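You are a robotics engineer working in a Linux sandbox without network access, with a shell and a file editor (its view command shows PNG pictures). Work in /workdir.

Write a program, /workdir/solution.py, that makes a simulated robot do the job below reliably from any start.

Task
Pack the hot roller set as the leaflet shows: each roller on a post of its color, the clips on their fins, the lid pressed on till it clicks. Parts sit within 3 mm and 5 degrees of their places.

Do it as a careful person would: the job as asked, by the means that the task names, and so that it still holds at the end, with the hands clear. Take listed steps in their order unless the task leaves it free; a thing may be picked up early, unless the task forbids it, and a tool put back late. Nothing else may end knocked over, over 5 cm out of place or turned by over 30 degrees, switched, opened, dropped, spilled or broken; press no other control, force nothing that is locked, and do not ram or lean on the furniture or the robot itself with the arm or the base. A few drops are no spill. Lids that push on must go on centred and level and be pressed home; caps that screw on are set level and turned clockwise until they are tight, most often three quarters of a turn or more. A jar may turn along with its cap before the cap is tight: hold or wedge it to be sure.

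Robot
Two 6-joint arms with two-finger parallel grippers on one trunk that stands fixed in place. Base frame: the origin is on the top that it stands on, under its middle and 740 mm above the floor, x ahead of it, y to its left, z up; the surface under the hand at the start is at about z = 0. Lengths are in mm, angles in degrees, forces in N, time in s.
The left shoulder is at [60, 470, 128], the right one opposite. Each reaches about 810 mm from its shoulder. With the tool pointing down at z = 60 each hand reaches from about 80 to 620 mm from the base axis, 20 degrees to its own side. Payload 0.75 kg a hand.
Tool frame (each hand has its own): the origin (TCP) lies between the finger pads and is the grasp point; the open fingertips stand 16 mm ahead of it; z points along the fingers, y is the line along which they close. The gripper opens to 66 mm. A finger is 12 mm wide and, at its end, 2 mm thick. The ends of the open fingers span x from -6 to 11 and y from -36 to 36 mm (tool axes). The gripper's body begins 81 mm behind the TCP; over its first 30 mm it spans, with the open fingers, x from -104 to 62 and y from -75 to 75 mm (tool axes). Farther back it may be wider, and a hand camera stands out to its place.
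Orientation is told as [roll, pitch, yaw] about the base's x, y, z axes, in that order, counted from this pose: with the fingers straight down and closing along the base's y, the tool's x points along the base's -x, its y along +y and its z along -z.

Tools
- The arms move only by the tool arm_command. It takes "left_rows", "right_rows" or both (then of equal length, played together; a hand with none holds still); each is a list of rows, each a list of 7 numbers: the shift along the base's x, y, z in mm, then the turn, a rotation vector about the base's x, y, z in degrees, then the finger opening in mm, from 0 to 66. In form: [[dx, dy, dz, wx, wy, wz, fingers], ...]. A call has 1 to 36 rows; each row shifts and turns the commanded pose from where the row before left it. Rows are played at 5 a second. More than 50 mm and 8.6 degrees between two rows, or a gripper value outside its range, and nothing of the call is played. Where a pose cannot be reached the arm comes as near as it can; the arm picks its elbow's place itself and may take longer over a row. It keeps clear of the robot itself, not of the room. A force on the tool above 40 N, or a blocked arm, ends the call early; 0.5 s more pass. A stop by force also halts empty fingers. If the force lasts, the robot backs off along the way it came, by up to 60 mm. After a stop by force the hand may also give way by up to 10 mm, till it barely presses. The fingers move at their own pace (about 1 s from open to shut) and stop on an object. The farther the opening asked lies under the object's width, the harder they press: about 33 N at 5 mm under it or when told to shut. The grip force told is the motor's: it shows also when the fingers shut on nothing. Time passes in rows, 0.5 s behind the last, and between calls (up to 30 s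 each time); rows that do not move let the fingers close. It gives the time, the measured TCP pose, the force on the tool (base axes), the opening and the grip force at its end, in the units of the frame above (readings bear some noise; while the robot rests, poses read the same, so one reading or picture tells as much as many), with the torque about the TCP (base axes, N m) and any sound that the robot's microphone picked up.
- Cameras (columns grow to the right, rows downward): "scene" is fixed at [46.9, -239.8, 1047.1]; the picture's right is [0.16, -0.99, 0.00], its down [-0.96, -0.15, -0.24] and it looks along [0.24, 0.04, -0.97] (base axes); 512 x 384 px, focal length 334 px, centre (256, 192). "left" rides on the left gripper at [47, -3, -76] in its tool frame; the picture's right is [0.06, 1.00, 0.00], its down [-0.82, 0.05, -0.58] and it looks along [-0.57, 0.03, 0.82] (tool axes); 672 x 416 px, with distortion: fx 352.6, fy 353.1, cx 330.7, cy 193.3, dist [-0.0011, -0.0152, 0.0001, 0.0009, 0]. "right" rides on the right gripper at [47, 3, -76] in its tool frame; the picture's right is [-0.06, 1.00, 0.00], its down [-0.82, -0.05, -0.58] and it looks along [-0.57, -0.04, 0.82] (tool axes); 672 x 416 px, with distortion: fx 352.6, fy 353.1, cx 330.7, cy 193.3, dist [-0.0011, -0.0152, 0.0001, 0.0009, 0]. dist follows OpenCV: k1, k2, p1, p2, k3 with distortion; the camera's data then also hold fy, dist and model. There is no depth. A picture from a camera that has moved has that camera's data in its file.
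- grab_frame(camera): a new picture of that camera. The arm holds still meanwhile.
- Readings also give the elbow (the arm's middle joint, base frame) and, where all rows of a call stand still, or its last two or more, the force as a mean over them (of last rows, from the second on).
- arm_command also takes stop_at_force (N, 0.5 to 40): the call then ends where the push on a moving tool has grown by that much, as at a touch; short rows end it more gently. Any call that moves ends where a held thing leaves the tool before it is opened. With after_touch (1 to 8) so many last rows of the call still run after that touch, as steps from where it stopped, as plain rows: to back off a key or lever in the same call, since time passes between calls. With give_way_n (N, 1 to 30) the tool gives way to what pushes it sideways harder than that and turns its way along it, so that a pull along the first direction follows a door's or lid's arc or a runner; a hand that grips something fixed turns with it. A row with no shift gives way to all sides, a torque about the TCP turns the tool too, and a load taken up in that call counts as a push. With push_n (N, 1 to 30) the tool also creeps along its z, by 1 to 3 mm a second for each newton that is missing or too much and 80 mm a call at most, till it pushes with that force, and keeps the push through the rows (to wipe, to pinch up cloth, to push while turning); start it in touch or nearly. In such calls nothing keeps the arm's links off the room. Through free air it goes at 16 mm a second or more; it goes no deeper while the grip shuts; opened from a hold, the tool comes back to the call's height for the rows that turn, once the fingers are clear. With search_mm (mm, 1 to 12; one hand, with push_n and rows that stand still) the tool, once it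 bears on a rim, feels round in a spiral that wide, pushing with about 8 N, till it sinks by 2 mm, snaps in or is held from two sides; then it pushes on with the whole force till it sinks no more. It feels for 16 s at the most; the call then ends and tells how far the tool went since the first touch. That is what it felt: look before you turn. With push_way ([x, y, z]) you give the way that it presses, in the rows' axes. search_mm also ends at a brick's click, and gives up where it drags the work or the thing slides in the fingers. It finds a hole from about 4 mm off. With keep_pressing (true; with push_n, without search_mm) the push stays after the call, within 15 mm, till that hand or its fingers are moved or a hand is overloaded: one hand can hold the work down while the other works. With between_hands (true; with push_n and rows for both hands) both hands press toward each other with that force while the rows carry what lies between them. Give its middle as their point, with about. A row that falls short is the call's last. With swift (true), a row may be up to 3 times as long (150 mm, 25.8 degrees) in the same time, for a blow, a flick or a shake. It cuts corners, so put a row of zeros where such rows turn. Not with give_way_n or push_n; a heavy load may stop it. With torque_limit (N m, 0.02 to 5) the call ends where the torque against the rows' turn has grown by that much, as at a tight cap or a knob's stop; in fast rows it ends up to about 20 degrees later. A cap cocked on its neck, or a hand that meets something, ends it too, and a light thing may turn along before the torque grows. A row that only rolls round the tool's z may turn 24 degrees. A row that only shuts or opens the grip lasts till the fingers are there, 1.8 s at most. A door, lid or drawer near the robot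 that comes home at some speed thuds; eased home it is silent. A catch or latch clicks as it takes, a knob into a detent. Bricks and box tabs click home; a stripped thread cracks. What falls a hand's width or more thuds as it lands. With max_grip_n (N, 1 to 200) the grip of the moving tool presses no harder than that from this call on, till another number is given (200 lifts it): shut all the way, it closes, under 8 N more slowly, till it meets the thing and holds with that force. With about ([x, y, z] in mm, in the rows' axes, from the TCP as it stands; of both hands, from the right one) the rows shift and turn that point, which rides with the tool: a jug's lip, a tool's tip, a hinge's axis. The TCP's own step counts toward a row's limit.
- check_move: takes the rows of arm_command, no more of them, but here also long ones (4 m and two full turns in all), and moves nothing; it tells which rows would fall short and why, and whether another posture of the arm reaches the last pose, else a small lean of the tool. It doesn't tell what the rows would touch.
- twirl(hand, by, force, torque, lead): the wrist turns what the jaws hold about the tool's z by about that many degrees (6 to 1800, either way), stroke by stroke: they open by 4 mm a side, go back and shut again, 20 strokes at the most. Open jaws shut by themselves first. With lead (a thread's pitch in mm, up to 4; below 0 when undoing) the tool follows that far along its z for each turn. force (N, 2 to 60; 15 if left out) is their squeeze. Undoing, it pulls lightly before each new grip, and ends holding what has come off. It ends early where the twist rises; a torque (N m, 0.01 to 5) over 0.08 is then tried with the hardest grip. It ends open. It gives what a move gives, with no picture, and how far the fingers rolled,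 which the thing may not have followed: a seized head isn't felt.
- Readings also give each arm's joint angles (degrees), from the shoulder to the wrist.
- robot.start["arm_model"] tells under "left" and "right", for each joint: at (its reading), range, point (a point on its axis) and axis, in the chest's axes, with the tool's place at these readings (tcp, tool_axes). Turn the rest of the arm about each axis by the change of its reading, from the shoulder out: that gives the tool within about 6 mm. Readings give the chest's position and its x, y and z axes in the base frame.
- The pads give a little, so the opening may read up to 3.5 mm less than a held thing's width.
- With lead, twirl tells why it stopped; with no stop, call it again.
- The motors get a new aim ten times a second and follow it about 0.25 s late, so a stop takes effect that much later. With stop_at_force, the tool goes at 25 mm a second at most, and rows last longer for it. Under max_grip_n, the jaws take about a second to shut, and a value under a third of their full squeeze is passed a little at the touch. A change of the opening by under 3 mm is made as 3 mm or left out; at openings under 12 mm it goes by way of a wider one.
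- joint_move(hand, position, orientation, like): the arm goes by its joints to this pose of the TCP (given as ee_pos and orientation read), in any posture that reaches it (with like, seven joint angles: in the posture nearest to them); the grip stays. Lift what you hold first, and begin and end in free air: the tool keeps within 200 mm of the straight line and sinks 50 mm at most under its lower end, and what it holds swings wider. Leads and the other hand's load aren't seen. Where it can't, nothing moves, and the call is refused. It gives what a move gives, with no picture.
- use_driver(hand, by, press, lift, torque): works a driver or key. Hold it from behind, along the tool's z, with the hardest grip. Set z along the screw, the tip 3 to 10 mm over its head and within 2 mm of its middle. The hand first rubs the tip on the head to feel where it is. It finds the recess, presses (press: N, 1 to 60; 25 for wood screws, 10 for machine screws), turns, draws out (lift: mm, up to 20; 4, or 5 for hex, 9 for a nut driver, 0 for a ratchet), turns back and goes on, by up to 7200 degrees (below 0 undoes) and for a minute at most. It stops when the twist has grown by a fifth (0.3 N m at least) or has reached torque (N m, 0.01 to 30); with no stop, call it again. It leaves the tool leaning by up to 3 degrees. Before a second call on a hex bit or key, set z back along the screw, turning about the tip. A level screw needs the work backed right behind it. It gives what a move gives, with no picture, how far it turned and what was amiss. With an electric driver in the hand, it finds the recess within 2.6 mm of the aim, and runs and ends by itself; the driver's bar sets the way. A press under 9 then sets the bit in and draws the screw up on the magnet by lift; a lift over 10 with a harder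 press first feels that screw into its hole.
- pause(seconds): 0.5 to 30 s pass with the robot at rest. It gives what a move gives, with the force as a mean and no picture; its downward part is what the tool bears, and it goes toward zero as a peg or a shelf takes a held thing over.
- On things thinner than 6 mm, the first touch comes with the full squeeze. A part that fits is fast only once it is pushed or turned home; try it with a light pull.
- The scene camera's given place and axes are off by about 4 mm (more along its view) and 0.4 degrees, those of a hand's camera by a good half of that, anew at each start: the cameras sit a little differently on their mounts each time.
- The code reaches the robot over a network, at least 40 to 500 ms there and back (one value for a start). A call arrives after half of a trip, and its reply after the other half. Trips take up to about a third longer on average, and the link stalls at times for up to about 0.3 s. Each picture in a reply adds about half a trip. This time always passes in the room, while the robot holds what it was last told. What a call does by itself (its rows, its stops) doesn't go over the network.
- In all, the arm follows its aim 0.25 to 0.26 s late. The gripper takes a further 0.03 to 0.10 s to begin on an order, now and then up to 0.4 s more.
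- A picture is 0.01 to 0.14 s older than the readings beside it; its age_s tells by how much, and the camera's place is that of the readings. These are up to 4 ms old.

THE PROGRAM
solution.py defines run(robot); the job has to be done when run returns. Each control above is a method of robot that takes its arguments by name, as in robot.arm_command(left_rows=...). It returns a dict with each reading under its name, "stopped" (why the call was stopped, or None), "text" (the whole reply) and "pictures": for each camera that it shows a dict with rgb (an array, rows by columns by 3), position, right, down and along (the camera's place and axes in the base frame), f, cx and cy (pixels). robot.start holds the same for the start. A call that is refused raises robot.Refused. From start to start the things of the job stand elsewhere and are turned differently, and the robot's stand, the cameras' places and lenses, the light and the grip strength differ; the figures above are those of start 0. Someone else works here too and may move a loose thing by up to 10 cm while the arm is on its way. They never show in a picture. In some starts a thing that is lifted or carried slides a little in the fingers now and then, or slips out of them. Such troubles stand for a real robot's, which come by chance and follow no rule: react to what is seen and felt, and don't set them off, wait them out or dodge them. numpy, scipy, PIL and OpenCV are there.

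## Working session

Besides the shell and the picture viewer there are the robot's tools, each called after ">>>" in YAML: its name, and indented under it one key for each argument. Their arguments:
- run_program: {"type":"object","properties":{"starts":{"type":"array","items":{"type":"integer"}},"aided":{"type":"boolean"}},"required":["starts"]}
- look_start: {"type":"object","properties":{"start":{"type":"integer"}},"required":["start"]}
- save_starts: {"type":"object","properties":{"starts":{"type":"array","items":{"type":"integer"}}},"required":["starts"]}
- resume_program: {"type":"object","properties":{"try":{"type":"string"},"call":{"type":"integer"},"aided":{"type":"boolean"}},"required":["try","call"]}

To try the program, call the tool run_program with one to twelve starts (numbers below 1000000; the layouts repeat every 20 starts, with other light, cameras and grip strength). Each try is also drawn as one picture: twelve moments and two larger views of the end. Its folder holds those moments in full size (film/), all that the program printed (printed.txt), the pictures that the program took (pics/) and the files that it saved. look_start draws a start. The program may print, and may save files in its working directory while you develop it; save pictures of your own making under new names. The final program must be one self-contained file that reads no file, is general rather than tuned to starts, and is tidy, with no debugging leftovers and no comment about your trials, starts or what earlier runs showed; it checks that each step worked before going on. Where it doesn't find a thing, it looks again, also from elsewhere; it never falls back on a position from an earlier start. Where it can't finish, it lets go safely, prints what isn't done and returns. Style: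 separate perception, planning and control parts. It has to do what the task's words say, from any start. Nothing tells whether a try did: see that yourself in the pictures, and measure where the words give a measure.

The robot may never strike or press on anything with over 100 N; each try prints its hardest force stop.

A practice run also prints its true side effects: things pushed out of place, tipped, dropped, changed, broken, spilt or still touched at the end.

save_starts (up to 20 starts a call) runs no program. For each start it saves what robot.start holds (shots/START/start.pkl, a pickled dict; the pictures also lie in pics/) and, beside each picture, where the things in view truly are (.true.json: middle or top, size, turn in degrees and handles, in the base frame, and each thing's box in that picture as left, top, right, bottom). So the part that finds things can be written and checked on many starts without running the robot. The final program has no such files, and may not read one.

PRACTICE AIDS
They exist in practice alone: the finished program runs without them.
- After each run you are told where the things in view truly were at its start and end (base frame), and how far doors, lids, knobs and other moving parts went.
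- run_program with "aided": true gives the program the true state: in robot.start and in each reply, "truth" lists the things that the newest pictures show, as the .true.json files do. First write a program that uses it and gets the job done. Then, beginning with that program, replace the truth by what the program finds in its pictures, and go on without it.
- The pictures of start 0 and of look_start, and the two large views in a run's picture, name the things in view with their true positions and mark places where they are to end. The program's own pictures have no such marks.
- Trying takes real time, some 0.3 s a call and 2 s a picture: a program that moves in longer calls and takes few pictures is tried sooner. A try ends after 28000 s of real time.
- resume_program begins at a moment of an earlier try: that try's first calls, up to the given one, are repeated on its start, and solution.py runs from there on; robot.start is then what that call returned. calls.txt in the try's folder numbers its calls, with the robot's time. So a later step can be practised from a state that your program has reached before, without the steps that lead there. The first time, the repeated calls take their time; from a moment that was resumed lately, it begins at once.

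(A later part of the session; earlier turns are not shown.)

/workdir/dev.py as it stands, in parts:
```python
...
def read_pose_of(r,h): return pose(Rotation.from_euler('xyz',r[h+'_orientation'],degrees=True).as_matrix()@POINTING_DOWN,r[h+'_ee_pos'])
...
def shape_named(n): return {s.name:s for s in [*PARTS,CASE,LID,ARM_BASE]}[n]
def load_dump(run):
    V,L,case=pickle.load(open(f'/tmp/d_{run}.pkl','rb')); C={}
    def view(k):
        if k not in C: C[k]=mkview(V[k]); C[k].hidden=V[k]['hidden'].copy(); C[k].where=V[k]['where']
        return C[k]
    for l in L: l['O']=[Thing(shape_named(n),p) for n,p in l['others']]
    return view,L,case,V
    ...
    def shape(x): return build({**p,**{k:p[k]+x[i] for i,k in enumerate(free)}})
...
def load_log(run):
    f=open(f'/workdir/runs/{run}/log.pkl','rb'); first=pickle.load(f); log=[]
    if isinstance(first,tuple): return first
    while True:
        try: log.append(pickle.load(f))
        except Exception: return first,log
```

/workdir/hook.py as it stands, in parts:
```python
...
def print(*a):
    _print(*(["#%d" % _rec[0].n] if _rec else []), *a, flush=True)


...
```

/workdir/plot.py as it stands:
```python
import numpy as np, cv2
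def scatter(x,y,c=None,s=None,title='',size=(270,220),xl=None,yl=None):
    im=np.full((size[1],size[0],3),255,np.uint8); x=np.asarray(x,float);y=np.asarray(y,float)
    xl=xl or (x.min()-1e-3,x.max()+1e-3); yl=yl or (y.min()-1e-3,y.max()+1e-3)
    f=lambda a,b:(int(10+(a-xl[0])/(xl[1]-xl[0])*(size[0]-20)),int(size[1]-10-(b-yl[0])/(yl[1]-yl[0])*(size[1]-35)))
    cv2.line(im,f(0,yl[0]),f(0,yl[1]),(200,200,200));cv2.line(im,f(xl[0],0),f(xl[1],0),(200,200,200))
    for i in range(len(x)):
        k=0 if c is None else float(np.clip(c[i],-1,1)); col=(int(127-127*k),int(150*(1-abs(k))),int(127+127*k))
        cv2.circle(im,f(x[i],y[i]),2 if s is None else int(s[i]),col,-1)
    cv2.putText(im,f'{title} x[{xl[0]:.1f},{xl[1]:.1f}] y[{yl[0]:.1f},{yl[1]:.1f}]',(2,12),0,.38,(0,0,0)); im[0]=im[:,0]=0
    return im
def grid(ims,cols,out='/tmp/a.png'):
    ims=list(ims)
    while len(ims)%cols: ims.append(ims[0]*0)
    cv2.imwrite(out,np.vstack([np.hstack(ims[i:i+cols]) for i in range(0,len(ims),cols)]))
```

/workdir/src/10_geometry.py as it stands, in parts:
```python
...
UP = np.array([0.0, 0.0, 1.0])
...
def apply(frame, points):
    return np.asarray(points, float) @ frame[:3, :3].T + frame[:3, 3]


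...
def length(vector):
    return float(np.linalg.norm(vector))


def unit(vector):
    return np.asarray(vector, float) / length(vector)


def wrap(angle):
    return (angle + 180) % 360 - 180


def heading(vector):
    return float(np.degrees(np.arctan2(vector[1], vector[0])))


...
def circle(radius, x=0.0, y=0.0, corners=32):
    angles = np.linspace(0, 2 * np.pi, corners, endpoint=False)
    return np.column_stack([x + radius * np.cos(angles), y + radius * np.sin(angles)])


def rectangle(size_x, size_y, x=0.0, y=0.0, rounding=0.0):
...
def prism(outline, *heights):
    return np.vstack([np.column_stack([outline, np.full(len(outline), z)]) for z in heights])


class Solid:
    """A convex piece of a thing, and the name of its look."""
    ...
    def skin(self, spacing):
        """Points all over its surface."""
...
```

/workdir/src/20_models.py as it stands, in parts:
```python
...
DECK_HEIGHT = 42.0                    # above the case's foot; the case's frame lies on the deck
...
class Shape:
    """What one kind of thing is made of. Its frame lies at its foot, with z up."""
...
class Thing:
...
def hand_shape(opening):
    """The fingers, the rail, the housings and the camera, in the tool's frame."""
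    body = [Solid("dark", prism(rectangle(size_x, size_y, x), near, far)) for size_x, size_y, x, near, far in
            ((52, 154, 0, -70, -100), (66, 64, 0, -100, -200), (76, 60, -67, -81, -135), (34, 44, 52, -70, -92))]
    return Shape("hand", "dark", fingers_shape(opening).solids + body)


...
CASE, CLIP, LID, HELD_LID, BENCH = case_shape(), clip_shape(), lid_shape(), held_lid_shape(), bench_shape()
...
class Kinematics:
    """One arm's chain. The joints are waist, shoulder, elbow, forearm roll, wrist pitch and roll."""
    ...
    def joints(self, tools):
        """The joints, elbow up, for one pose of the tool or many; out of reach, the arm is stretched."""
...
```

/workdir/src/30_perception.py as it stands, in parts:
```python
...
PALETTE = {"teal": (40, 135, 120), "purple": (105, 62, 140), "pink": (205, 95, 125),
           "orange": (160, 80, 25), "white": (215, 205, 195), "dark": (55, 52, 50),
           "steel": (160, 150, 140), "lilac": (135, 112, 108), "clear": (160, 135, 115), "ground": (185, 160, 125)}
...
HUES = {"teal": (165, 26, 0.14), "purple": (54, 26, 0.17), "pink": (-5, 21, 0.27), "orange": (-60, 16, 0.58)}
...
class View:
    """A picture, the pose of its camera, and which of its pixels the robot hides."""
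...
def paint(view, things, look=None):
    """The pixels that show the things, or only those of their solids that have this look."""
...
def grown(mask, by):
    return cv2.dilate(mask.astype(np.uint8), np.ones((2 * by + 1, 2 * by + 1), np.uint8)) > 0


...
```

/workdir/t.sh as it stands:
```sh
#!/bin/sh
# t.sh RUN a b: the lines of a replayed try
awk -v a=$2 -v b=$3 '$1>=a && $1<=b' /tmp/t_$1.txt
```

>>> run_program:
  starts: [0]

```text
start 0: the program ran to its end; ended at 93 s after 702 calls; force stops 0; side effects: none; picture: runs/017_start0/film.png
truly, at the start (base frame, mm): large hot roller middle [302.0, -202.0, 41.0], turned 36.0 degrees; large hot roller middle [386.0, -261.0, 41.0], turned -48.0 degrees; large hot roller middle [475.0, -216.0, 41.0], turned -175.0 degrees; medium hot roller middle [517.0, -307.0, 42.0], turned -155.0 degrees; medium hot roller middle [423.0, -199.0, 41.0], turned 117.0 degrees; medium hot roller middle [305.0, -374.0, 42.0], turned -90.0 degrees; small hot roller middle [166.0, -366.0, 11.0], turned 87.0 degrees; small hot roller middle [358.0, -181.0, 41.0], turned -162.0 degrees; small hot roller middle [354.0, -372.0, 42.0], turned -34.0 degrees; roller clip middle [137.0, -191.0, 19.0], turned 25.0 degrees; roller clip middle [215.0, -242.0, 28.0], turned -25.0 degrees; roller clip middle [285.0, -321.0, 29.0], turned 23.0 degrees; roller case lid middle [352.0, 191.0, 59.0], turned 179.0 degrees; hot roller case middle [358.0, -30.0, 52.0], turned -90.0 degrees; roller board middle [358.0, -30.0, 5.0], turned -90.0 degrees; hot roller leaflet middle [636.0, -59.0, 133.0], turned -89.0 degrees
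truly, at the end (base frame, mm): large hot roller middle [302.0, -202.0, 41.0], turned 36.0 degrees; large hot roller middle [386.0, -261.0, 41.0], turned -48.0 degrees; large hot roller middle [475.0, -216.0, 41.0], turned -175.0 degrees; medium hot roller middle [517.0, -307.0, 42.0], turned -155.0 degrees; medium hot roller middle [423.0, -199.0, 41.0], turned 117.0 degrees; medium hot roller middle [305.0, -374.0, 42.0], turned -90.0 degrees; small hot roller middle [166.0, -366.0, 11.0], turned 87.0 degrees; small hot roller middle [358.0, -181.0, 41.0], turned -162.0 degrees; small hot roller middle [354.0, -372.0, 42.0], turned -34.0 degrees; roller clip middle [137.0, -191.0, 19.0], turned 25.0 degrees; roller clip middle [215.0, -242.0, 28.0], turned -25.0 degrees; roller clip middle [285.0, -321.0, 29.0], turned 23.0 degrees; roller case lid middle [352.0, 191.0, 59.0], turned 179.0 degrees; blue guest towel middle [349.0, -552.0, 22.0], its own corners [[425.0, -649.0, 3.0], [329.0, -586.0, 3.0], [217.0, -589.0, 34.0], [402.0, -405.0, 13.0]], 30% lying open; lavender guest soap middle [417.0, 430.0, 19.0], turned -86.0 degrees; bamboo drain grid middle [450.0, 528.0, 19.0], turned -2.0 degrees
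#2 t 5.5 cpu 4
```

```bash
cd /workdir && cat > /tmp/p8.py <<'E'
exec(open('/workdir/dev.py').read())
import re
D=pickle.load(open('/workdir/runs/017_start0/probe.pkl','rb'))
st,_=load_log('017_start0')
K=Kinematics(st['arm_model']['right'],np.array(st['chest position']))
R=[]
for s,p,t in D:
    m=re.search(r'\(row (\d+): ([^;]*)',t); k=int(m.group(1)) if m else len(p)
    g=p[-1]; rel=g[:3,3]-K.shoulder; rad=unit(rel*[1,1,0]); q=K.joints(g)
    z=p[k-1][2,3] if k>9 else 200
    R.append((np.hypot(*rel[:2]),heading(rel),np.degrees(np.arcsin(g[:3,2]@rad)),np.degrees(np.arcsin(g[:3,2]@np.cross(UP,rad))),q[5],q[2],z))
R=np.array(R); np.save('/tmp/R.npy',R)
print('rows: radius; columns: radial lean (+ = pointing away from base); median lowest z / min')
for r in range(120,210,10):
    print(r,end=': ')
    for l in range(-55,55,15):
        k=(abs(R[:,0]-r-5)<5)&(abs(R[:,2]-l-7.5)<7.5)&(abs(R[:,1]-45)<20)
        print('%3d/%3d(%2d)'%(np.median(R[k,6]),R[k,6].min(),k.sum()) if k.any() else ' '*11,end=' ')
    print()
k=(R[:,6]<21)&(R[:,0]<172); print(R[k][np.argsort(R[k,0])].round()[:40])
E
python3 /tmp/p8.py
```

```text
rows: radius; columns: radial lean (+ = pointing away from base); median lowest z / min
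120:  90/ 90( 1)  95/ 95( 1)             100/ 95( 7) 100/ 95( 4) 200/ 90( 4)                         
130:  87/ 85( 2)  90/ 15( 5)  95/ 45( 8) 100/ 35(19)  95/ 70(10) 120/ 65( 8) 200/200( 1)             
140:  15/ 15( 3)  90/ 15( 7)  15/ 15( 9)  95/ 15(33)  95/ 55(25) 107/ 75(12) 200/200( 3)             
150:  15/ 15( 6)  15/ 15( 7)  57/ 15(16)  85/ 15(56)  80/ 35(25)  82/ 60(12) 130/130( 1)             
160:  15/ 15( 1)  15/ 15( 4)  15/ 14(15)  65/ 15(33)  75/ 45(23)  80/ 45(12) 130/ 75( 3)             
170:  15/ 15( 1)  15/ 15( 6)  15/ 14(19)  45/ 15(21)  55/ 15(15)  75/ 45( 7)                         
180:  15/ 15( 1)  15/ 15( 1)  15/ 15( 2)  15/ 14( 3)  47/ 25( 4)  72/ 65( 2)  75/ 75( 1)             
190:              15/ 15( 1)  15/ 15( 4)  15/ 14( 5)  30/ 15( 5)  45/ 30( 2) 102/ 95( 2)             
200:                          15/ 15( 4)  15/ 15( 6)  15/ 15( 3)  40/ 40( 1)  65/ 65( 1)             
[[ 136.   36.  -34.    4.    3.  131.   15.]
 [ 137.  100.  -12.    2.    6.  142.   15.]
 [ 140.   71.  -31.    6.    4.  131.   15.]
 [ 141.   46.  -37.    5.    3.  128.   15.]
 [ 142.   50.  -15.   -5.  -10.  140.   15.]
 [ 143.  100.  -12.   -1.   -3.  141.   15.]
 [ 143.   53.  -48.   -8.   -3.  122.   15.]
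 [ 143.   51.  -43.   -0.   -0.  124.   15.]
 [ 144.   41.  -25.   -6.   -6.  133.   15.]
 [ 147.   20.   -0.    0.   16.  147.   15.]
 [ 147.   48.  -27.    1.    1.  132.   15.]
 [ 147.   37.  -24.   -6.   -6.  133.   15.]
 [ 148.   41.    3.   -0.    3.  149.   15.]
 [ 148.   44.  -18.  -13.  163.  136.   15.]
 [ 149.   71.   -4.   -0.   -4.  144.   15.]
 [ 149.   61.  -16.    8.   15.  138.   15.]
 [ 149.   82.  -27.  -12.  -10.  131.   15.]
 [ 149.   39.   -8.   -3.  165.  142.   15.]
 [ 149.   79.  -32.  -38.  -11.  124.   15.]
 [ 150.   46.  -52.    6.    2.  119.   15.]
 [ 150.   41.  -18.  -10.  -15.  136.   15.]
 [ 150.   88.   -7.    2.   14.  142.   15.]
 [ 152.   42.  -37.   18.    8.  125.   15.]
 [ 152.   17.   -8.    1.    8.  142.   15.]
 [ 152.   88.  -47.   -9.   -3.  121.   15.]
 [ 152.   40.  -17.   13. -162.  136.   15.]
 [ 152.   52.  -21.   13.   15.  134.   15.]
 [ 153.   38.  -11.    1.    5.  140.   15.]
 [ 153.   50.  -39.   12.    6.  124.   15.]
 [ 153.   46.  -52.   -8.   -3.  118.   15.]
 [ 153.   26.   -1.    0.    8.  146.   15.]
 [ 153.   39.  -35.   20.    9.  126.   15.]
 [ 153.   50.  -54.    2.    0.  117.   15.]
 [ 153.   42.  -51.    5.    2.  118.   15.]
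 [ 153.   48.  -46.   19.    6.  120.   15.]
 [ 154.   53.  -32.  -13.   -8.  127.   15.]
 [ 154.   38.   -6.   -2.  164.  143.   15.]
 [ 156.   24.   -0.    0.   25.  146.   15.]
 [ 156.   44.  -35.  -13.   -7.  125.   15.]
 [ 157.   33.  -38.  -29.  -10.  121.   15.]]
```

```bash
cd /workdir && cat > /tmp/p9.py <<'E'
exec(open('/workdir/dev.py').read())
import re
st,_=load_log('017_start0')
K={s:Kinematics(st['arm_model'][s],np.array(st['chest position'])) for s in('left','right')}
H=hand_shape(30); sk=np.vstack([so.skin(14) for so in H.solids])
hits,free=[],[]
for run in('016_start3','017_start0'):
    for s,p,t in pickle.load(open(f'/workdir/runs/{run}/probe.pkl','rb')):
        m=re.search(r'\(row (\d+): ([^;]*)',t); k=int(m.group(1)) if m else len(p)-1
        if np.hypot(*(p[k][:3,3]-K[s].shoulder)[:2])>260 or (m and 'body' not in m.group(2)): continue
        (hits if m else free).append(apply(p[k],sk)-K[s].shoulder*[1,1,0])
hits,free=np.array(hits),np.array(free); print(len(hits),len(free))
def c(P,R,top): return np.maximum(np.hypot(P[...,0],P[...,1])-R,P[...,2]-top).min(1)
for R in(90,100,110,120):
    print(R,[(top,int((c(hits,R,top)>3.5).sum()),int((c(hits,R,top)>12).sum()),int((c(free,R,top)<3.5).sum())) for top in(150,160,170,180)])
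E
python3 /tmp/p9.py
```

```text
535 513
90 [(150, 139, 57, 75), (160, 104, 52, 86), (170, 90, 51, 97), (180, 88, 48, 112)]
100 [(150, 66, 25, 109), (160, 42, 23, 123), (170, 39, 20, 134), (180, 37, 17, 151)]
110 [(150, 24, 4, 159), (160, 21, 4, 173), (170, 20, 4, 192), (180, 18, 4, 202)]
120 [(150, 5, 0, 215), (160, 4, 0, 234), (170, 4, 0, 246), (180, 4, 0, 257)]
```

```bash
cd /workdir && python3 - <<'E'
exec(open('/workdir/dev.py').read())
import os
for n in sorted(map(int,os.listdir('shots'))):
    s=pickle.load(open(f'shots/{n}/start.pkl','rb'))
    if n<20 or n in(200,210): print(n,*[(np.round(s[h+'_ee_pos']).astype(int).tolist(),np.round(s[h+'_joint angles']).astype(int).tolist()) for h in('left','right')])
E
./t.sh 014_start130 0 14 | cut -c1-170; cat runs/014_start130/printed.txt | head
```

```text
0 ([290, 13, 234], [63, 39, 0, 29, 0, 113, 63]) ([271, -367, 344], [26, -19, 0, 87, 0, 112, 26])
1 ([352, 40, 234], [56, 47, 0, 15, 0, 119, 56]) ([355, -221, 237], [40, 6, 0, 81, 0, 94, 40])
2 ([342, 93, 236], [53, 25, 0, 54, 0, 102, 53]) ([360, -215, 236], [40, 7, 0, 79, 0, 94, 40])
3 ([348, 67, 235], [54, 32, 0, 41, 0, 107, 54]) ([386, -274, 236], [31, 4, 0, 83, 0, 93, 31])
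4 ([347, 73, 235], [54, 30, 0, 45, 0, 106, 54]) ([301, -187, 284], [50, 4, 0, 74, 0, 102, 49])
5 ([349, 62, 235], [55, 34, 0, 38, 0, 109, 55]) ([368, -326, 284], [25, -2, 0, 82, 0, 101, 25])
6 ([396, 471, 232], [0, -4, 0, 94, 0, 91, 0]) ([355, -333, 237], [25, -6, 0, 95, 0, 92, 25])
7 ([286, 49, 270], [62, 30, 0, 38, 0, 113, 62]) ([367, -346, 237], [22, -5, 0, 94, 0, 92, 22])
8 ([359, 216, 237], [40, 7, 0, 80, 0, 94, 40]) ([337, -112, 270], [52, 22, 0, 52, 0, 107, 52])
9 ([396, 470, 204], [0, -4, 0, 99, 0, 85, 0]) ([245, -339, 364], [35, -19, 0, 83, 0, 116, 35])
10 ([289, 30, 235], [62, 32, 0, 41, 0, 107, 62]) ([356, -220, 236], [40, 6, 0, 81, 0, 94, 40])
11 ([277, 89, 286], [60, 20, 0, 52, 0, 109, 60]) ([291, -202, 281], [49, 0, 0, 80, 0, 101, 49])
12 ([396, 470, 295], [0, -3, 0, 80, 0, 103, 0]) ([390, -447, 300], [4, -4, 0, 81, 0, 104, 4])
13 ([283, 66, 283], [61, 26, 0, 42, 0, 112, 61]) ([344, -238, 267], [39, 2, 0, 80, 0, 98, 39])
14 ([328, 135, 236], [51, 14, 0, 69, 0, 97, 51]) ([358, -216, 236], [40, 7, 0, 80, 0, 94, 40])
15 ([397, 470, 282], [0, -3, 0, 83, 0, 100, 0]) ([306, -324, 287], [31, -13, 0, 92, 0, 101, 30])
16 ([282, 69, 276], [61, 24, 0, 46, 0, 110, 61]) ([324, -265, 238], [38, -4, 0, 93, 0, 92, 38])
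17 ([344, 85, 262], [54, 29, 0, 41, 0, 111, 54]) ([316, -162, 237], [50, 8, 0, 78, 0, 94, 50])
18 ([397, 470, 282], [0, -3, 0, 83, 0, 100, 0]) ([358, -481, 287], [-2, -10, 0, 90, 0, 101, -2])
19 ([350, 60, 234], [55, 35, 0, 37, 0, 109, 55]) ([332, -254, 238], [38, -2, 0, 90, 0, 92, 38])
200 ([396, 470, 233], [0, -4, 0, 94, 0, 91, 0]) ([349, -340, 237], [24, -8, 0, 97, 0, 91, 24])
210 ([351, 52, 235], [55, 38, 0, 31, 0, 112, 55]) ([296, -196, 291], [49, 2, 0, 76, 0, 103, 49])
1 r t/park/travel/go 9 tcp [302 -468 261] err [2. 2.3 0.9] 0.2 F [3 1 2] w 66.0 
2 l ook_at/travel/go 10 tcp [343 79 338] err [68.6 -97.2 31.1] 1.8 F [1 0 -1] w 66.0 stopped in row 10 (left hand): the arm was blocked; the comm
3 l ook_at/travel/go 5 tcp [343 79 338] err [68.6 -97.2 31.1] 1.8 F [0 0 0] w 66.0 
4 l ook_at/travel/go 5 tcp [344 79 338] err [68.7 -97.1 31.1] 1.8 F [-1 0 -1] w 66.0 
4 >>> Cannot go on: the left arm was not able to get there
5 l h/park/travel/go 13 tcp [344 79 338] err [43.6 -390.8 78.] 53.1 F [0 0 1] w 66.0 
5 >>> the left arm was not able to get there
6 r h/park/travel/go 1 tcp [301 -470 261] err [1.1 0.3 0.7] 0.3 F [2 1 2] w 66.0 
6 >>> Not in place: teal roller 1, teal roller 2, teal roller 3, purple roller 1, purple roller 2, purple roller 3, pink roller 1, pink roller 2, pink roller 3, clip 1, c
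#4 Cannot go on: the left arm was not able to get there
#5 the left arm was not able to get there
#6 Not in place: teal roller 1, teal roller 2, teal roller 3, purple roller 1, purple roller 2, purple roller 3, pink roller 1, pink roller 2, pink roller 3, clip 1, clip 2, clip 3, lid
#6 t 8.8 cpu 1
```

```bash
cd /workdir && python3 - <<'E'
exec(open('/workdir/dev.py').read())
st,log=load_log('014_start130')
print(st['left_ee_pos'],st['left_joint angles'])
for n,a,r in log[:3]: print(n,r.get('left_joint angles'),r.get('left_ee_pos'),r['stopped'],[(a,b) for a,b in r.items() if 'reach' in a])
K=Kinematics(st['arm_model']['left'],np.array(st['chest position'])); print(K.joints(read_pose_of(st,'left')))
import os
for n in sorted(map(int,os.listdir('shots'))):
    s=pickle.load(open(f'shots/{n}/start.pkl','rb')); print(round(s['left_joint angles'][3]),end=' ')
E
```

```text
[354.5, 35.6, 210.6] [55.9, 51.3, 0.0, 10.7, 0.0, 121.3, 55.7]
arm_command [55.8, 51.5, 0.0, 10.9, 0.1, 121.1, 55.8] [354.8, 34.8, 207.7] None []
arm_command [54.2, 41.4, 0.0, 1.3, -0.4, 126.8, 1.8] [343.4, 79.3, 338.0] stopped in row 10 (left hand): the arm was blocked; the commanded pose is now the measured one []
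arm_command [54.2, 41.4, 0.0, 1.3, -0.4, 126.8, 1.8] [343.4, 79.3, 338.0] None [('left hand out of reach, approached as far as the arm can', 'row 1 (row 1: joint 3, 5 at its end (1 is at the shoulder); short by 21.0 mm and 1.0 degrees)')]
[-55.88  62.26   0.     0.03 120.98 -55.82]
29 15 54 41 45 38 94 38 80 99 41 52 80 42 69 83 46 41 83 37 99 86 11 94 15 40 43 39 24 34 34 82 80 31 47 36 60 49 92 46 70 32 37 
```

```bash
cd /workdir && cat /tmp/f1.py /tmp/f2.py; cat runs/014_start134/printed.txt | cut -c1-150 | head -8;  cat runs/014_start139/printed.txt | cut -c1-150| head -20
```

```text
exec(open('/workdir/dev.py').read())
view,L,case,V=load_dump('014_start136')
ims=[]
def cm(v):
    o=(v.rgb*.25).astype(np.uint8)
    for n,c in (('teal',(0,255,255)),('purple',(120,60,255)),('pink',(255,60,120)),('orange',(255,160,0))): o[v.colours[n]]=c
    return o
for k in (40,164,166):
    k=min(V,key=lambda x:abs(x-k)); v=view(k)
    ims+=[np.ascontiguousarray(a[::-1,::-1,::-1]) for a in (v.rgb.clip(0,255).astype(np.uint8),cm(v))]
grid(ims,2)
exec(open('/workdir/dev.py').read())
import os
out={}
for run in sorted(glob.glob('/workdir/runs/01[124]_*/log.pkl')):
    run=run.split('/')[-2]
    f=open(f'/workdir/runs/{run}/log.pkl','rb'); first=pickle.load(f)
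    if isinstance(first,tuple): st,log=first[0],first[1][:50]
    else:
        st,log=first,[]
        try:
            for _ in range(50): log.append(pickle.load(f))
        except Exception: pass
    for side in('left','right'):
        rows=[]
        for n,a,r in log:
            if n!='grab_frame' or a['camera']!=side: continue
            p=dict(r['pictures'][side]); p['rgb']=cv2.imdecode(p['rgb'],1); v=View(p)
            mount=inverse(read_pose_of(st,side))@View(st['pictures'][side]).camera
            v.hidden=grown(paint(v,[Thing(fingers_shape(66),v.camera@inverse(mount))]),8)
            c,sh=search_case(v)
            if sh<.3: continue
            c=Thing(CASE,c); fit=fit_outlines([v],[c],[],(4,4,4,20,20,20),reaches=(10,8,6,4,3,2,2))
            if fit.share<.6 or fit.edges<250: continue
            c.pose=fit.motion@c.pose; d={}
            for look in('white','teal','purple','pink'):
                m=~grown(~paint(v,[c],look)|v.hidden,3); d[look]=np.median(v.rgb[m],axis=0) if m.sum()>20 else np.full(3,np.nan)
                if look=='white': d['clip']=(v.rgb[m].max(1)>250).mean()
            ring=np.vstack([prism(rectangle(165+2*g,215+2*g,rounding=30+g),-DECK_HEIGHT) for g in (25,35,45)])
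            ring=np.vstack([(ring+np.roll(ring,1,0)*w)/(1+w) for w in (0,.3,1,3)])
            px=v.project(apply(c.pose,ring)); ok=v.shows(px)&np.isinf(trace(v,px,[c])[1])
            d['board']=np.median(v.sample(v.rgb,px[ok][None])[0],axis=0); rows.append(d)
            if len(rows)==3: break
        if rows: out[run,side]=rows; print(run[-3:],side[0],' '.join(f"{k} {np.round(np.nanmedian([d[k] for d in rows],axis=0),2 if k=='clip' else 0)}" for k in rows[0]).replace('.',''),flush=True)
pickle.dump(out,open('/tmp/wb.pkl','wb'))
#276 purple roller 3: no purple roller is within reach
#308 purple roller 3: no purple roller is within reach
#340 purple roller 3: no purple roller is within reach
#372 purple roller 3: no purple roller is within reach
#404 purple roller 3: no purple roller is within reach
#436 purple roller 3: no purple roller is within reach
#468 purple roller 3: no purple roller is within reach
#500 purple roller 3: no purple roller is within reach
#134 purple roller 1: the purple roller is no longer where it was
#180 purple roller 2: the purple roller is no longer where it was
#202 purple roller 2: the purple roller is no longer where it was
#228 purple roller 2: the purple roller is no longer where it was
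#230 purple roller 2: the purple roller is no longer where it was
#252 purple roller 2: the purple roller is no longer where it was
#279 purple roller 2: the purple roller is no longer where it was
#307 purple roller 2: the purple roller is no longer where it was
#340 purple roller 2: the purple roller is no longer where it was
#362 purple roller 2: the purple roller is no longer where it was
#394 purple roller 2: the purple roller is no longer where it was
#396 purple roller 2: the purple roller is no longer where it was
#422 purple roller 2: the purple roller is no longer where it was
#444 purple roller 3: the purple roller is no longer where it was
#470 purple roller 3: the purple roller is no longer where it was
```

```bash
cd /workdir && cat > /tmp/f3.py <<'E'
exec(open('/workdir/dev.py').read())
ims=[]
def cm(v):
    o=(v.rgb*.25).astype(np.uint8)
    for n,c in (('teal',(0,255,255)),('purple',(120,60,255)),('pink',(255,60,120)),('orange',(255,160,0))): o[v.colours[n]]=c
    return o
for run,k in (a.split(':') for a in sys.argv[1:]):
    view,L,case,V=load_dump(run)
    k=min(V,key=lambda x:abs(x-int(k))); v=view(k); print(run,k,v.where)
    ims+=[np.ascontiguousarray(a[::-1,::-1,::-1]) for a in (v.rgb.clip(0,255).astype(np.uint8),cm(v))]
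grid(ims,2)
E
python3 /tmp/f3.py 014_start134:248 014_start139:134 014_start139:180; ./t.sh 014_start139 130 134 | cut -c1-150;  ./t.sh 014_start139 176 180 | cut -c1-150
```

```text
014_start134 247 take/choose/look_over/look_at
014_start139 134 take/inspect/look_at
014_start139 180 take/inspect/look_at
130 r nsert/release/go 5 tcp [403 4 158] err [-0.3 0.5 -3.9] 0.7 F [0 0 -2] w 43.9 
131 r ook_at/travel/go 6 tcp [396 -84 198] err [1.2 -1.9 0.4] 0.3 F [3 3 1] w 66.0 
132 fit check/locate_case/fit_case case 655 0.85 rot [-0. -0.1 -0.2] d [0.4 1.2 0.3] at [359.1 18.7 53.2]
132 fit insert/check/sits_right teal roller 103 0.79 rot [0.6 -0.2 -0.1] d [-0.1 0.5 -0.5] at [403.7 3.8 83.5]
133 r ook_at/travel/go 11 tcp [197 -362 178] err [0.7 1.7 -0.2] 0.2 F [1 2 1] w 66.0 
134 fit update/update/update purple roller 107 0.96 rot [0. -0.1 -2.1] d [1. 0.8 -1.2] at [376.8 -325.1 40.5]
134 fit update/update/update pink roller 86 0.89 rot [0. -0.1 0.8] d [0.7 0.3 -1.] at [323. -279.1 40.7]
134 fit update/update/update pink roller 65 0.92 rot [0. -0. -1.] d [1.2 0.1 -0.5] at [498.3 -183.9 41.2]
134 fit update/update/update clip 60 0.88 rot [0.9 0.3 -8.2] d [-0.5 -0.7 -0.2] at [248.1 -271.3 28.1]
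134 fit update/update/update clip 47 0.9 rot [-2.9 -4.8 5.2] d [-2.2 -0.7 -0.1] at [142.4 -182.7 18.7]
134 >>> purple roller 1: the purple roller is no longer where it was
176 l ook_at/travel/go 8 tcp [346 163 203] err [0.7 0.2 0.3] 0.5 F [0 -2 -1] w 66.0 
177 fit check/locate_case/fit_case case 955 0.87 rot [-0.1 -0.1 0.] d [0.5 -0.8 1.1] at [359.5 18.2 54.]
177 fit insert/check/sits_right purple roller 91 0.83 rot [-0.4 -0. -0.1] d [-0. -0.4 -0.4] at [355.1 88.3 84.2]
178 l t/park/travel/go 13 tcp [301 470 259] err [1.2 -0. -1.3] 0.2 F [2 -1 2] w 66.0 
179 r ook_at/travel/go 7 tcp [198 -380 166] err [0.9 -0.8 -1.2] 0.5 F [2 0 1] w 65.8 
180 fit update/update/update pink roller 91 0.92 rot [0. -0.1 0.9] d [1.2 0.7 -1.] at [323.2 -278.8 40.7]
180 fit update/update/update pink roller 66 0.92 rot [0. -0. -2.] d [0.2 0.2 -0.4] at [498. -183.9 41.3]
180 fit update/update/update clip 28 0.57 rot [2.4 -0.8 -10.] d [0.5 -0.3 0.] at [245.8 -267.2 28.3]
180 fit update/update/update clip 55 0.76 rot [-3.2 -4.8 1.3] d [-0.9 0.9 -0.] at [143.3 -182.7 18.8]
180 >>> purple roller 2: the purple roller is no longer where it was
```

View /tmp/a.png

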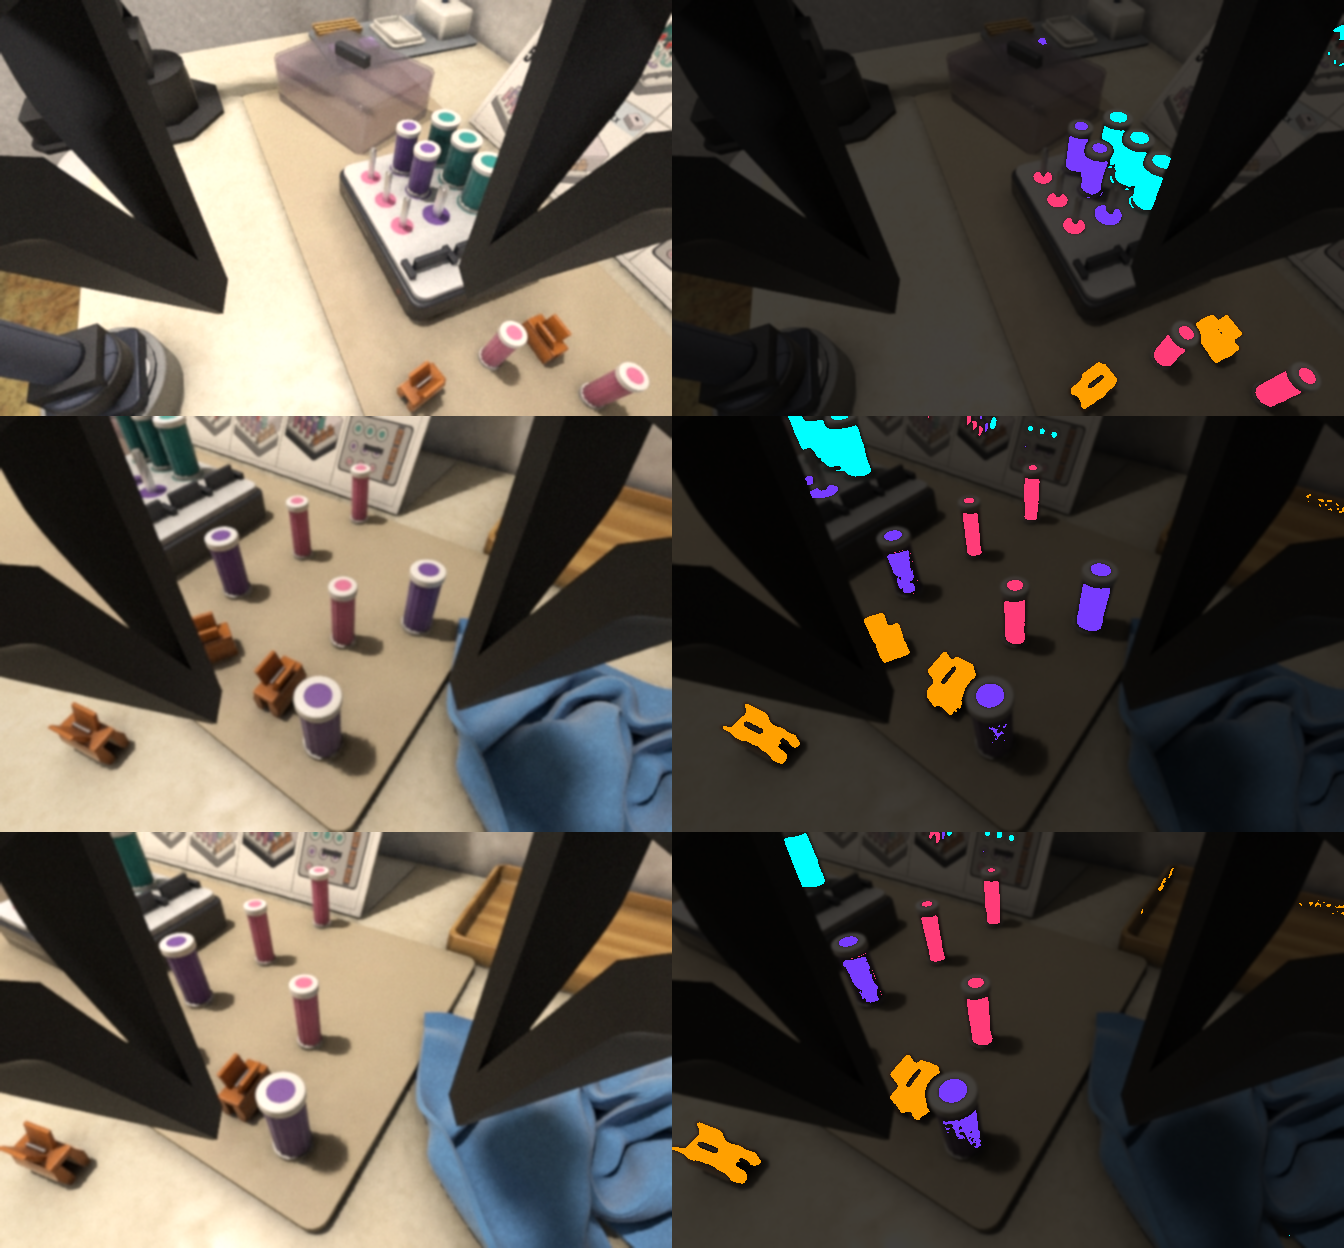

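```bash
cd /workdir && cat > /tmp/f4.py <<'E'
exec(open('/workdir/dev.py').read())
import os
OUT={}
BOARD=np.array(PALETTE['white'])*[1.083,1,.852]
for f in sorted(glob.glob('/tmp/d_01[24]_*.pkl')):
    run=f[7:-4]
    V,L,case=pickle.load(open(f,'rb'))
    if len(V)<15: continue
    st,log=load_log(run)
    def raw(k):
        n,a,r=log[k-1]; p=dict(r['pictures'][a['camera']]); p['rgb']=cv2.imdecode(p['rgb'],1); v=View(p); v.camera=V[k]['camera'].copy(); v.hidden=V[k]['hidden']; return v
    G={'left':[],'right':[]}; 
    for l in L:
        if l['name']=='case' and l['where'].endswith('calibrate') and l['share']>.6:
            v=raw(l['k']); c=Thing(CASE,l['after']); ok=~grown(v.rgb.max(2)>235,1)&~v.hidden
            deck=~grown(~paint(v,[c],'white'),4)&ok
            ring=paint(v,[Thing(Shape('r','x',[Solid('ground',prism(rectangle(255,305,rounding=40),-DECK_HEIGHT,-DECK_HEIGHT+1))]),c.pose)])&~grown(paint(v,[c]),12)&ok
            G[V[l['k']]['side']].append([(m.sum(),np.log(ref/np.median(v.rgb[m],axis=0)) if m.sum() else np.zeros(3)) for m,ref in((deck,np.array(PALETTE['white'])),(ring,BOARD))])
    B={}
    for s in G:
        o=[]
        for j in(0,1):
            w=np.array([g[j][0] for g in G[s]]); x=np.array([g[j][1]-g[j][1][1] for g in G[s]]); o.append((int(w.mean()),(w@x/max(w.sum(),1))[[0,2]],x[w>300].std(0)[[0,2]] if (w>300).any() else 0))
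        print(run[-3:],s[0],*[f'{a} {b} {c}' for a,b,c in o]); B[s]=o
    S=[]
    for l in L:
        if l['where'].endswith('refine') and l['share']>.7 and l['name']!='lid' or l['where'].endswith('update/update') and l['share']>.85 and l['edges']>80 and l['name']!='lid':
            k=l['k']; v=raw(k); t=Thing(shape_named(l['name']),l['after']); oth=[Thing(shape_named(n),p) for n,p in l['others'] if n!='base']
            m=~grown(~paint(v,[t],t.shape.colour)|v.hidden|paint(v,[o for o in oth if length(o.middle-v.place)<length(t.middle-v.place)]),2)
            px=v.rgb[m]; 
            if len(px)>30: S.append((t.shape.colour,V[k]['side'],k,px[np.random.choice(len(px),min(len(px),150),replace=False)]))
    OUT[run]=(B,S)
pickle.dump(OUT,open('/tmp/col.pkl','wb'))
E
time python3 /tmp/f4.py 2>&1 | sed 's/  */ /g'
```

```text
121 l 8760 [-0.03 0.02] [0.01 0.01] 5989 [-0.02 0.01] [0. 0.01]
121 r 3178 [-0.02 0.02] [0.01 0.02] 4896 [ 0. -0.01] [0.01 0.01]
122 l 12368 [ 0.03 -0.04] [0. 0.01] 6811 [ 0.03 -0.06] [0. 0.01]
122 r 4169 [ 0.03 -0.08] [0. 0.] 5677 [ 0.03 -0.09] [0. 0.01]
123 l 10115 [ 0.05 -0.01] [0. 0.01] 6653 [ 0.05 -0.01] [0. 0.]
123 r 13856 [ 0.08 -0.03] [0. 0.] 6040 [ 0.08 -0.04] [0. 0.01]
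124 l 10247 [0.02 0.03] [0.01 0.01] 6190 [0.02 0.02] [0.02 0.01]
124 r 14757 [ 0.05 -0.01] [0. 0.] 6651 [ 0.05 -0.01] [0. 0.01]
125 l 12718 [ 0.05 -0.02] [0.01 0.01] 6320 [ 0.06 -0.04] [0. 0.]
125 r 15375 [ 0.03 -0.02] [0. 0.] 6612 [ 0.03 -0.02] [0. 0.01]
126 l 11004 [ 0.05 -0.05] [0. 0.01] 6634 [ 0.05 -0.06] [0. 0.01]
126 r 4368 [ 0.03 -0.03] [0.01 0.01] 4024 [ 0.05 -0.06] [0. 0.01]
127 l 7359 [-0. 0.04] [0.01 0.01] 7121 [0.01 0.02] [0. 0.]
127 r 12380 [0. 0.03] [0.01 0.02] 6480 [0.01 0.02] [0. 0.01]
128 l 13465 [ 0.07 -0.04] [0. 0.01] 6816 [ 0.07 -0.05] [0. 0.]
128 r 12335 [ 0.07 -0.05] [0. 0.] 6280 [ 0.07 -0.05] [0. 0.01]
131 l 7493 [ 0.06 -0.05] [0. 0.01] 6619 [ 0.07 -0.07] [0. 0.01]
131 r 13056 [ 0.06 -0.05] [0. 0.] 5883 [ 0.06 -0.06] [0. 0.01]
121 l 8016 [-0.03 0.02] [0.01 0.01] 5923 [-0.02 0. ] [0. 0.]
121 r 2631 [-0.01 0.01] [0.01 0.02] 4818 [ 0. -0.01] [0.01 0.01]
125 l 11669 [ 0.05 -0.02] [0.01 0.01] 6663 [ 0.06 -0.03] [0. 0.01]
125 r 14894 [ 0.03 -0.02] [0. 0.] 6755 [ 0.03 -0.02] [0. 0.01]
132 l 9990 [ 0.03 -0. ] [0. 0.01] 5750 [ 0.03 -0. ] [0. 0.]
132 r 4849 [0.04 0.05] [0.01 0.01] 4812 [0.06 0.01] [0.01 0.01]
133 l 9890 [0.02 0.01] [0. 0.01] 6742 [ 0.02 -0. ] [0. 0.]
133 r 11108 [ 0.02 -0.01] [0. 0.] 6760 [ 0.02 -0.01] [0. 0.01]
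134 l 8625 [ 0.03 -0.05] [0. 0.01] 6053 [ 0.04 -0.07] [0. 0.]
134 r 5434 [ 0.05 -0.07] [0. 0.] 5983 [ 0.05 -0.08] [0. 0.01]
135 l 10914 [ 0.04 -0.03] [0. 0.01] 6767 [ 0.04 -0.04] [0. 0.]
135 r 14171 [ 0.03 -0.02] [0. 0.] 6917 [ 0.03 -0.03] [0. 0.01]
136 l 9849 [-0.01 0.02] [0.01 0.02] 6765 [-0.01 0.01] [0. 0.01]
136 r 2469 [-0.12 0.14] [0.01 0.02] 2827 [0.08 0.08] [0.29 0.01]
137 l 12909 [0.04 0.02] [0.01 0.02] 6395 [ 0.04 -0. ] [0. 0.01]
137 r 13182 [-0. 0.04] [0. 0.] 7774 [-0. 0.02] [0. 0.01]
138 l 11366 [ 0.05 -0.05] [0. 0.01] 6819 [ 0.05 -0.06] [0. 0.]
138 r 12681 [ 0.02 -0.06] [0. 0.] 5386 [ 0.03 -0.07] [0. 0.01]
139 l 12106 [0.03 0.02] [0.01 0.02] 5897 [ 0.03 -0.01] [0. 0.03]
139 r 3575 [ 0.03 -0. ] [0.01 0.02] 6853 [ 0.04 -0.03] [0. 0.01]
140 l 7692 [0.02 0.05] [0.01 0.02] 6881 [0.02 0.01] [0.01 0.04]
140 r 14659 [0.04 0.02] [0. 0.01] 6139 [0.03 0.03] [0. 0.01]
real	0m56.911s
user	0m52.213s
sys	0m2.920s
```

```bash
cd /workdir && cat > /tmp/f5.py <<'E'
exec(open('/workdir/dev.py').read())
OUT=pickle.load(open('/tmp/col.pkl','rb'))
im=np.zeros((800,1100,3),np.float32); COL={'teal':(1,1,0),'purple':(1,.3,.5),'pink':(.5,.3,1),'orange':(0,.7,1)}
ALL={c:[] for c in COL}
for run,(B,S) in OUT.items():
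    for c,side,k,px in S:
        g=np.exp([B[side][0][1][0],0,B[side][0][1][1]]); g/=g.mean()
        logs=np.log(px*g/np.array(PALETTE['white'])+.03); red,blue=logs[:,0]-logs[:,1],logs[:,2]-(logs[:,0]+logs[:,1])/2
        ALL[c].append(np.column_stack([red,blue,logs.mean(1),np.full(len(px),int(run[-3:])),np.full(len(px),k)]))
for c in COL:
    A=ALL[c]=np.vstack(ALL[c]); h=np.zeros(im.shape[:2],np.float32)
    np.add.at(h,(np.clip(300-A[:,1]*350,0,799).astype(int),np.clip(600+A[:,0]*350,0,1099).astype(int)),1)
    im+=np.clip(np.log1p(cv2.GaussianBlur(h,(0,0),1.2)*8)/3,0,1)[...,None]*COL[c]
    hue,s=np.degrees(np.arctan2(A[:,1],A[:,0])),np.hypot(A[:,0],A[:,1]); hue=wrap(hue-HUES[c][0])+HUES[c][0]
    print(c,len(A),'hue',np.percentile(hue,[.5,2,5,25,50,75,95,98,99.5]).round(),'str',np.percentile(s,[.5,2,5,25,50,95]),'light',np.percentile(A[:,2],[1,5,50,95,99]))
im=(im*255).clip(0,255).astype(np.uint8)
for c,(m,sp,least) in HUES.items():
    for a in(m-sp,m+sp):
        d=np.array([np.cos(np.radians(a)),-np.sin(np.radians(a))]); cv2.line(im,tuple((np.array([600,300])+d*least*350).astype(int).tolist()),tuple((np.array([600,300])+d*500).astype(int).tolist()),(120,120,120))
cv2.circle(im,(600,300),3,(255,255,255)); cv2.circle(im,(int(600+.08*350),int(300+.2*350)),3,(0,255,0))
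cv2.imwrite('/tmp/a.png',im); pickle.dump(ALL,open('/tmp/all.pkl','wb'))
E
python3 /tmp/f5.py
```

```text
teal 33300 hue [152. 153. 154. 156. 160. 167. 176. 181. 188.] str [0.14 0.18 0.21 0.3  0.44 1.  ] light [-1.81 -1.53 -1.1  -0.47 -0.37]
purple 33994 hue [19. 28. 33. 44. 50. 53. 57. 60. 64.] str [0.14 0.16 0.18 0.24 0.32 0.56] light [-1.64 -1.43 -1.04 -0.39 -0.27]
pink 56332 hue [-25. -22. -20. -15. -11.  -7.  -2.   1.   5.] str [0.33 0.36 0.39 0.46 0.51 0.64] light [-1.46 -1.25 -0.81 -0.09 -0.01]
orange 31050 hue [-66. -65. -64. -62. -60. -58. -51. -45. -32.] str [0.07 0.21 0.42 0.81 0.97 1.31] light [-2.27 -1.88 -1.12 -0.4  -0.13]
```

View /tmp/a.png

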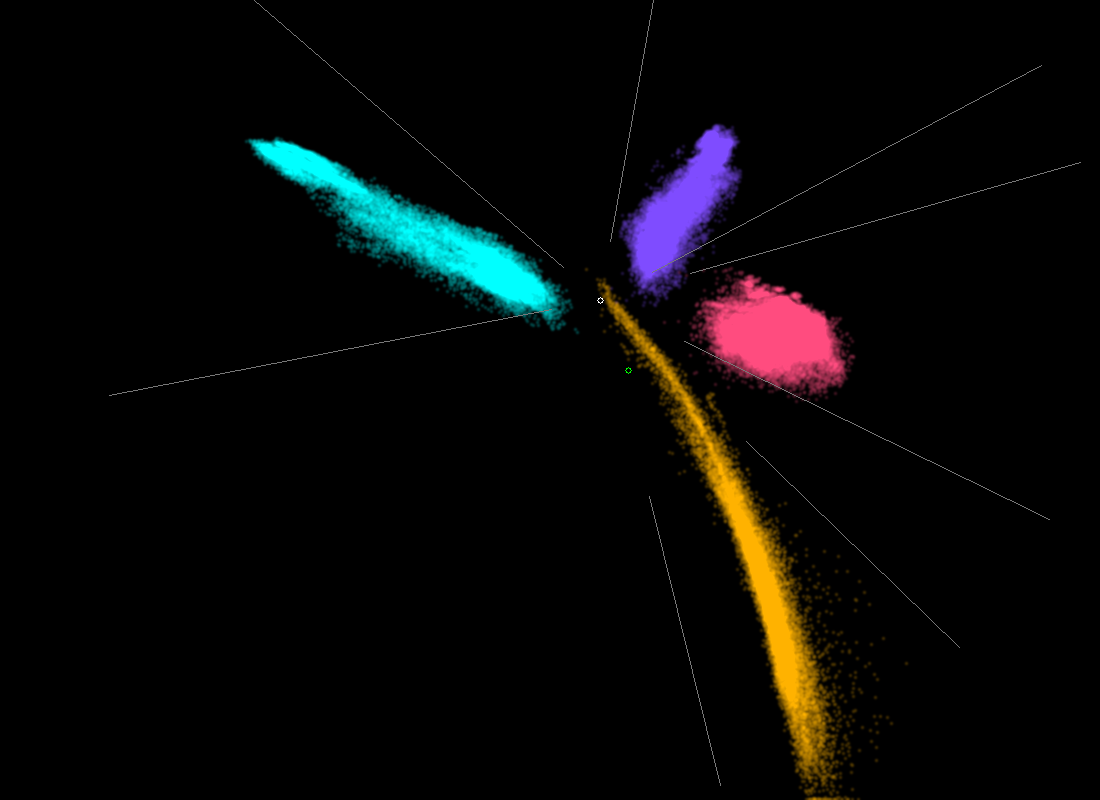

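```bash
cd /workdir && python3 - <<'E'
exec(open('/workdir/dev.py').read())
ALL=pickle.load(open('/tmp/all.pkl','rb'))
for c,A in ALL.items():
    r,b=A[:,0]-.045,A[:,1]+.09
    hue,s=np.degrees(np.arctan2(b,r)),np.hypot(r,b); hue=wrap(hue-HUES[c][0])+HUES[c][0]
    print(c,len(A),'hue',np.percentile(hue,[.5,2,5,25,50,75,95,98,99.5]).round(),'str',np.percentile(s,[.5,2,5,25,50,95]))
st,log=load_log('014_start139')
p=cv2.imdecode(log[133][2]['pictures']['right']['rgb'],1)[::-1,::-1]; p=cv2.GaussianBlur(p.astype(np.float32),(0,0),.8)*np.exp([.03,0,0])
for name,(x0,x1,y0,y1) in dict(purple=(308,335,310,332),towel=(480,660,250,400),tray=(600,660,100,130),board=(360,400,250,300),finger=(20,60,170,230),wall=(560,600,10,40)).items():
    logs=np.log(p[y0:y1,x0:x1].reshape(-1,3)/PALETTE['white']+.03); r,b=logs[:,0]-logs[:,1]-.045,logs[:,2]-(logs[:,0]+logs[:,1])/2+.09
    print(name,np.percentile(np.degrees(np.arctan2(b,r)),[1,10,50,90,99]).round(),np.percentile(np.hypot(r,b),[1,10,50,90,99]))
E
```

```text
teal 33300 hue [144. 146. 148. 151. 152. 156. 160. 162. 166.] str [0.21 0.24 0.28 0.37 0.52 1.08]
purple 33994 hue [47. 52. 55. 60. 62. 66. 73. 75. 79.] str [0.17 0.2  0.23 0.29 0.37 0.61]
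pink 56332 hue [-16. -14. -11.  -5.  -1.   4.  10.  14.  18.] str [0.28 0.31 0.34 0.41 0.46 0.58]
orange 31050 hue [-66. -65. -64. -62. -60. -57. -47. -31.  77.] str [0.05 0.12 0.32 0.71 0.87 1.21]
purple [50. 52. 55. 58. 65.] [0.19 0.22 0.25 0.28 0.3 ]
towel [-106.  119.  124.  126.  128.] [0.02 0.37 0.69 0.77 0.9 ]
tray [-94. -70. -68. -66. -61.] [0.04 0.44 0.56 0.62 0.64]
board [-76. -73. -69. -66. -63.] [0.08 0.08 0.09 0.09 0.1 ]
finger [-138.  -97.  -44.    2.  129.] [0.01 0.02 0.04 0.07 0.09]
wall [-178. -162.  -41.  155.  178.] [0.   0.01 0.03 0.05 0.07]
```

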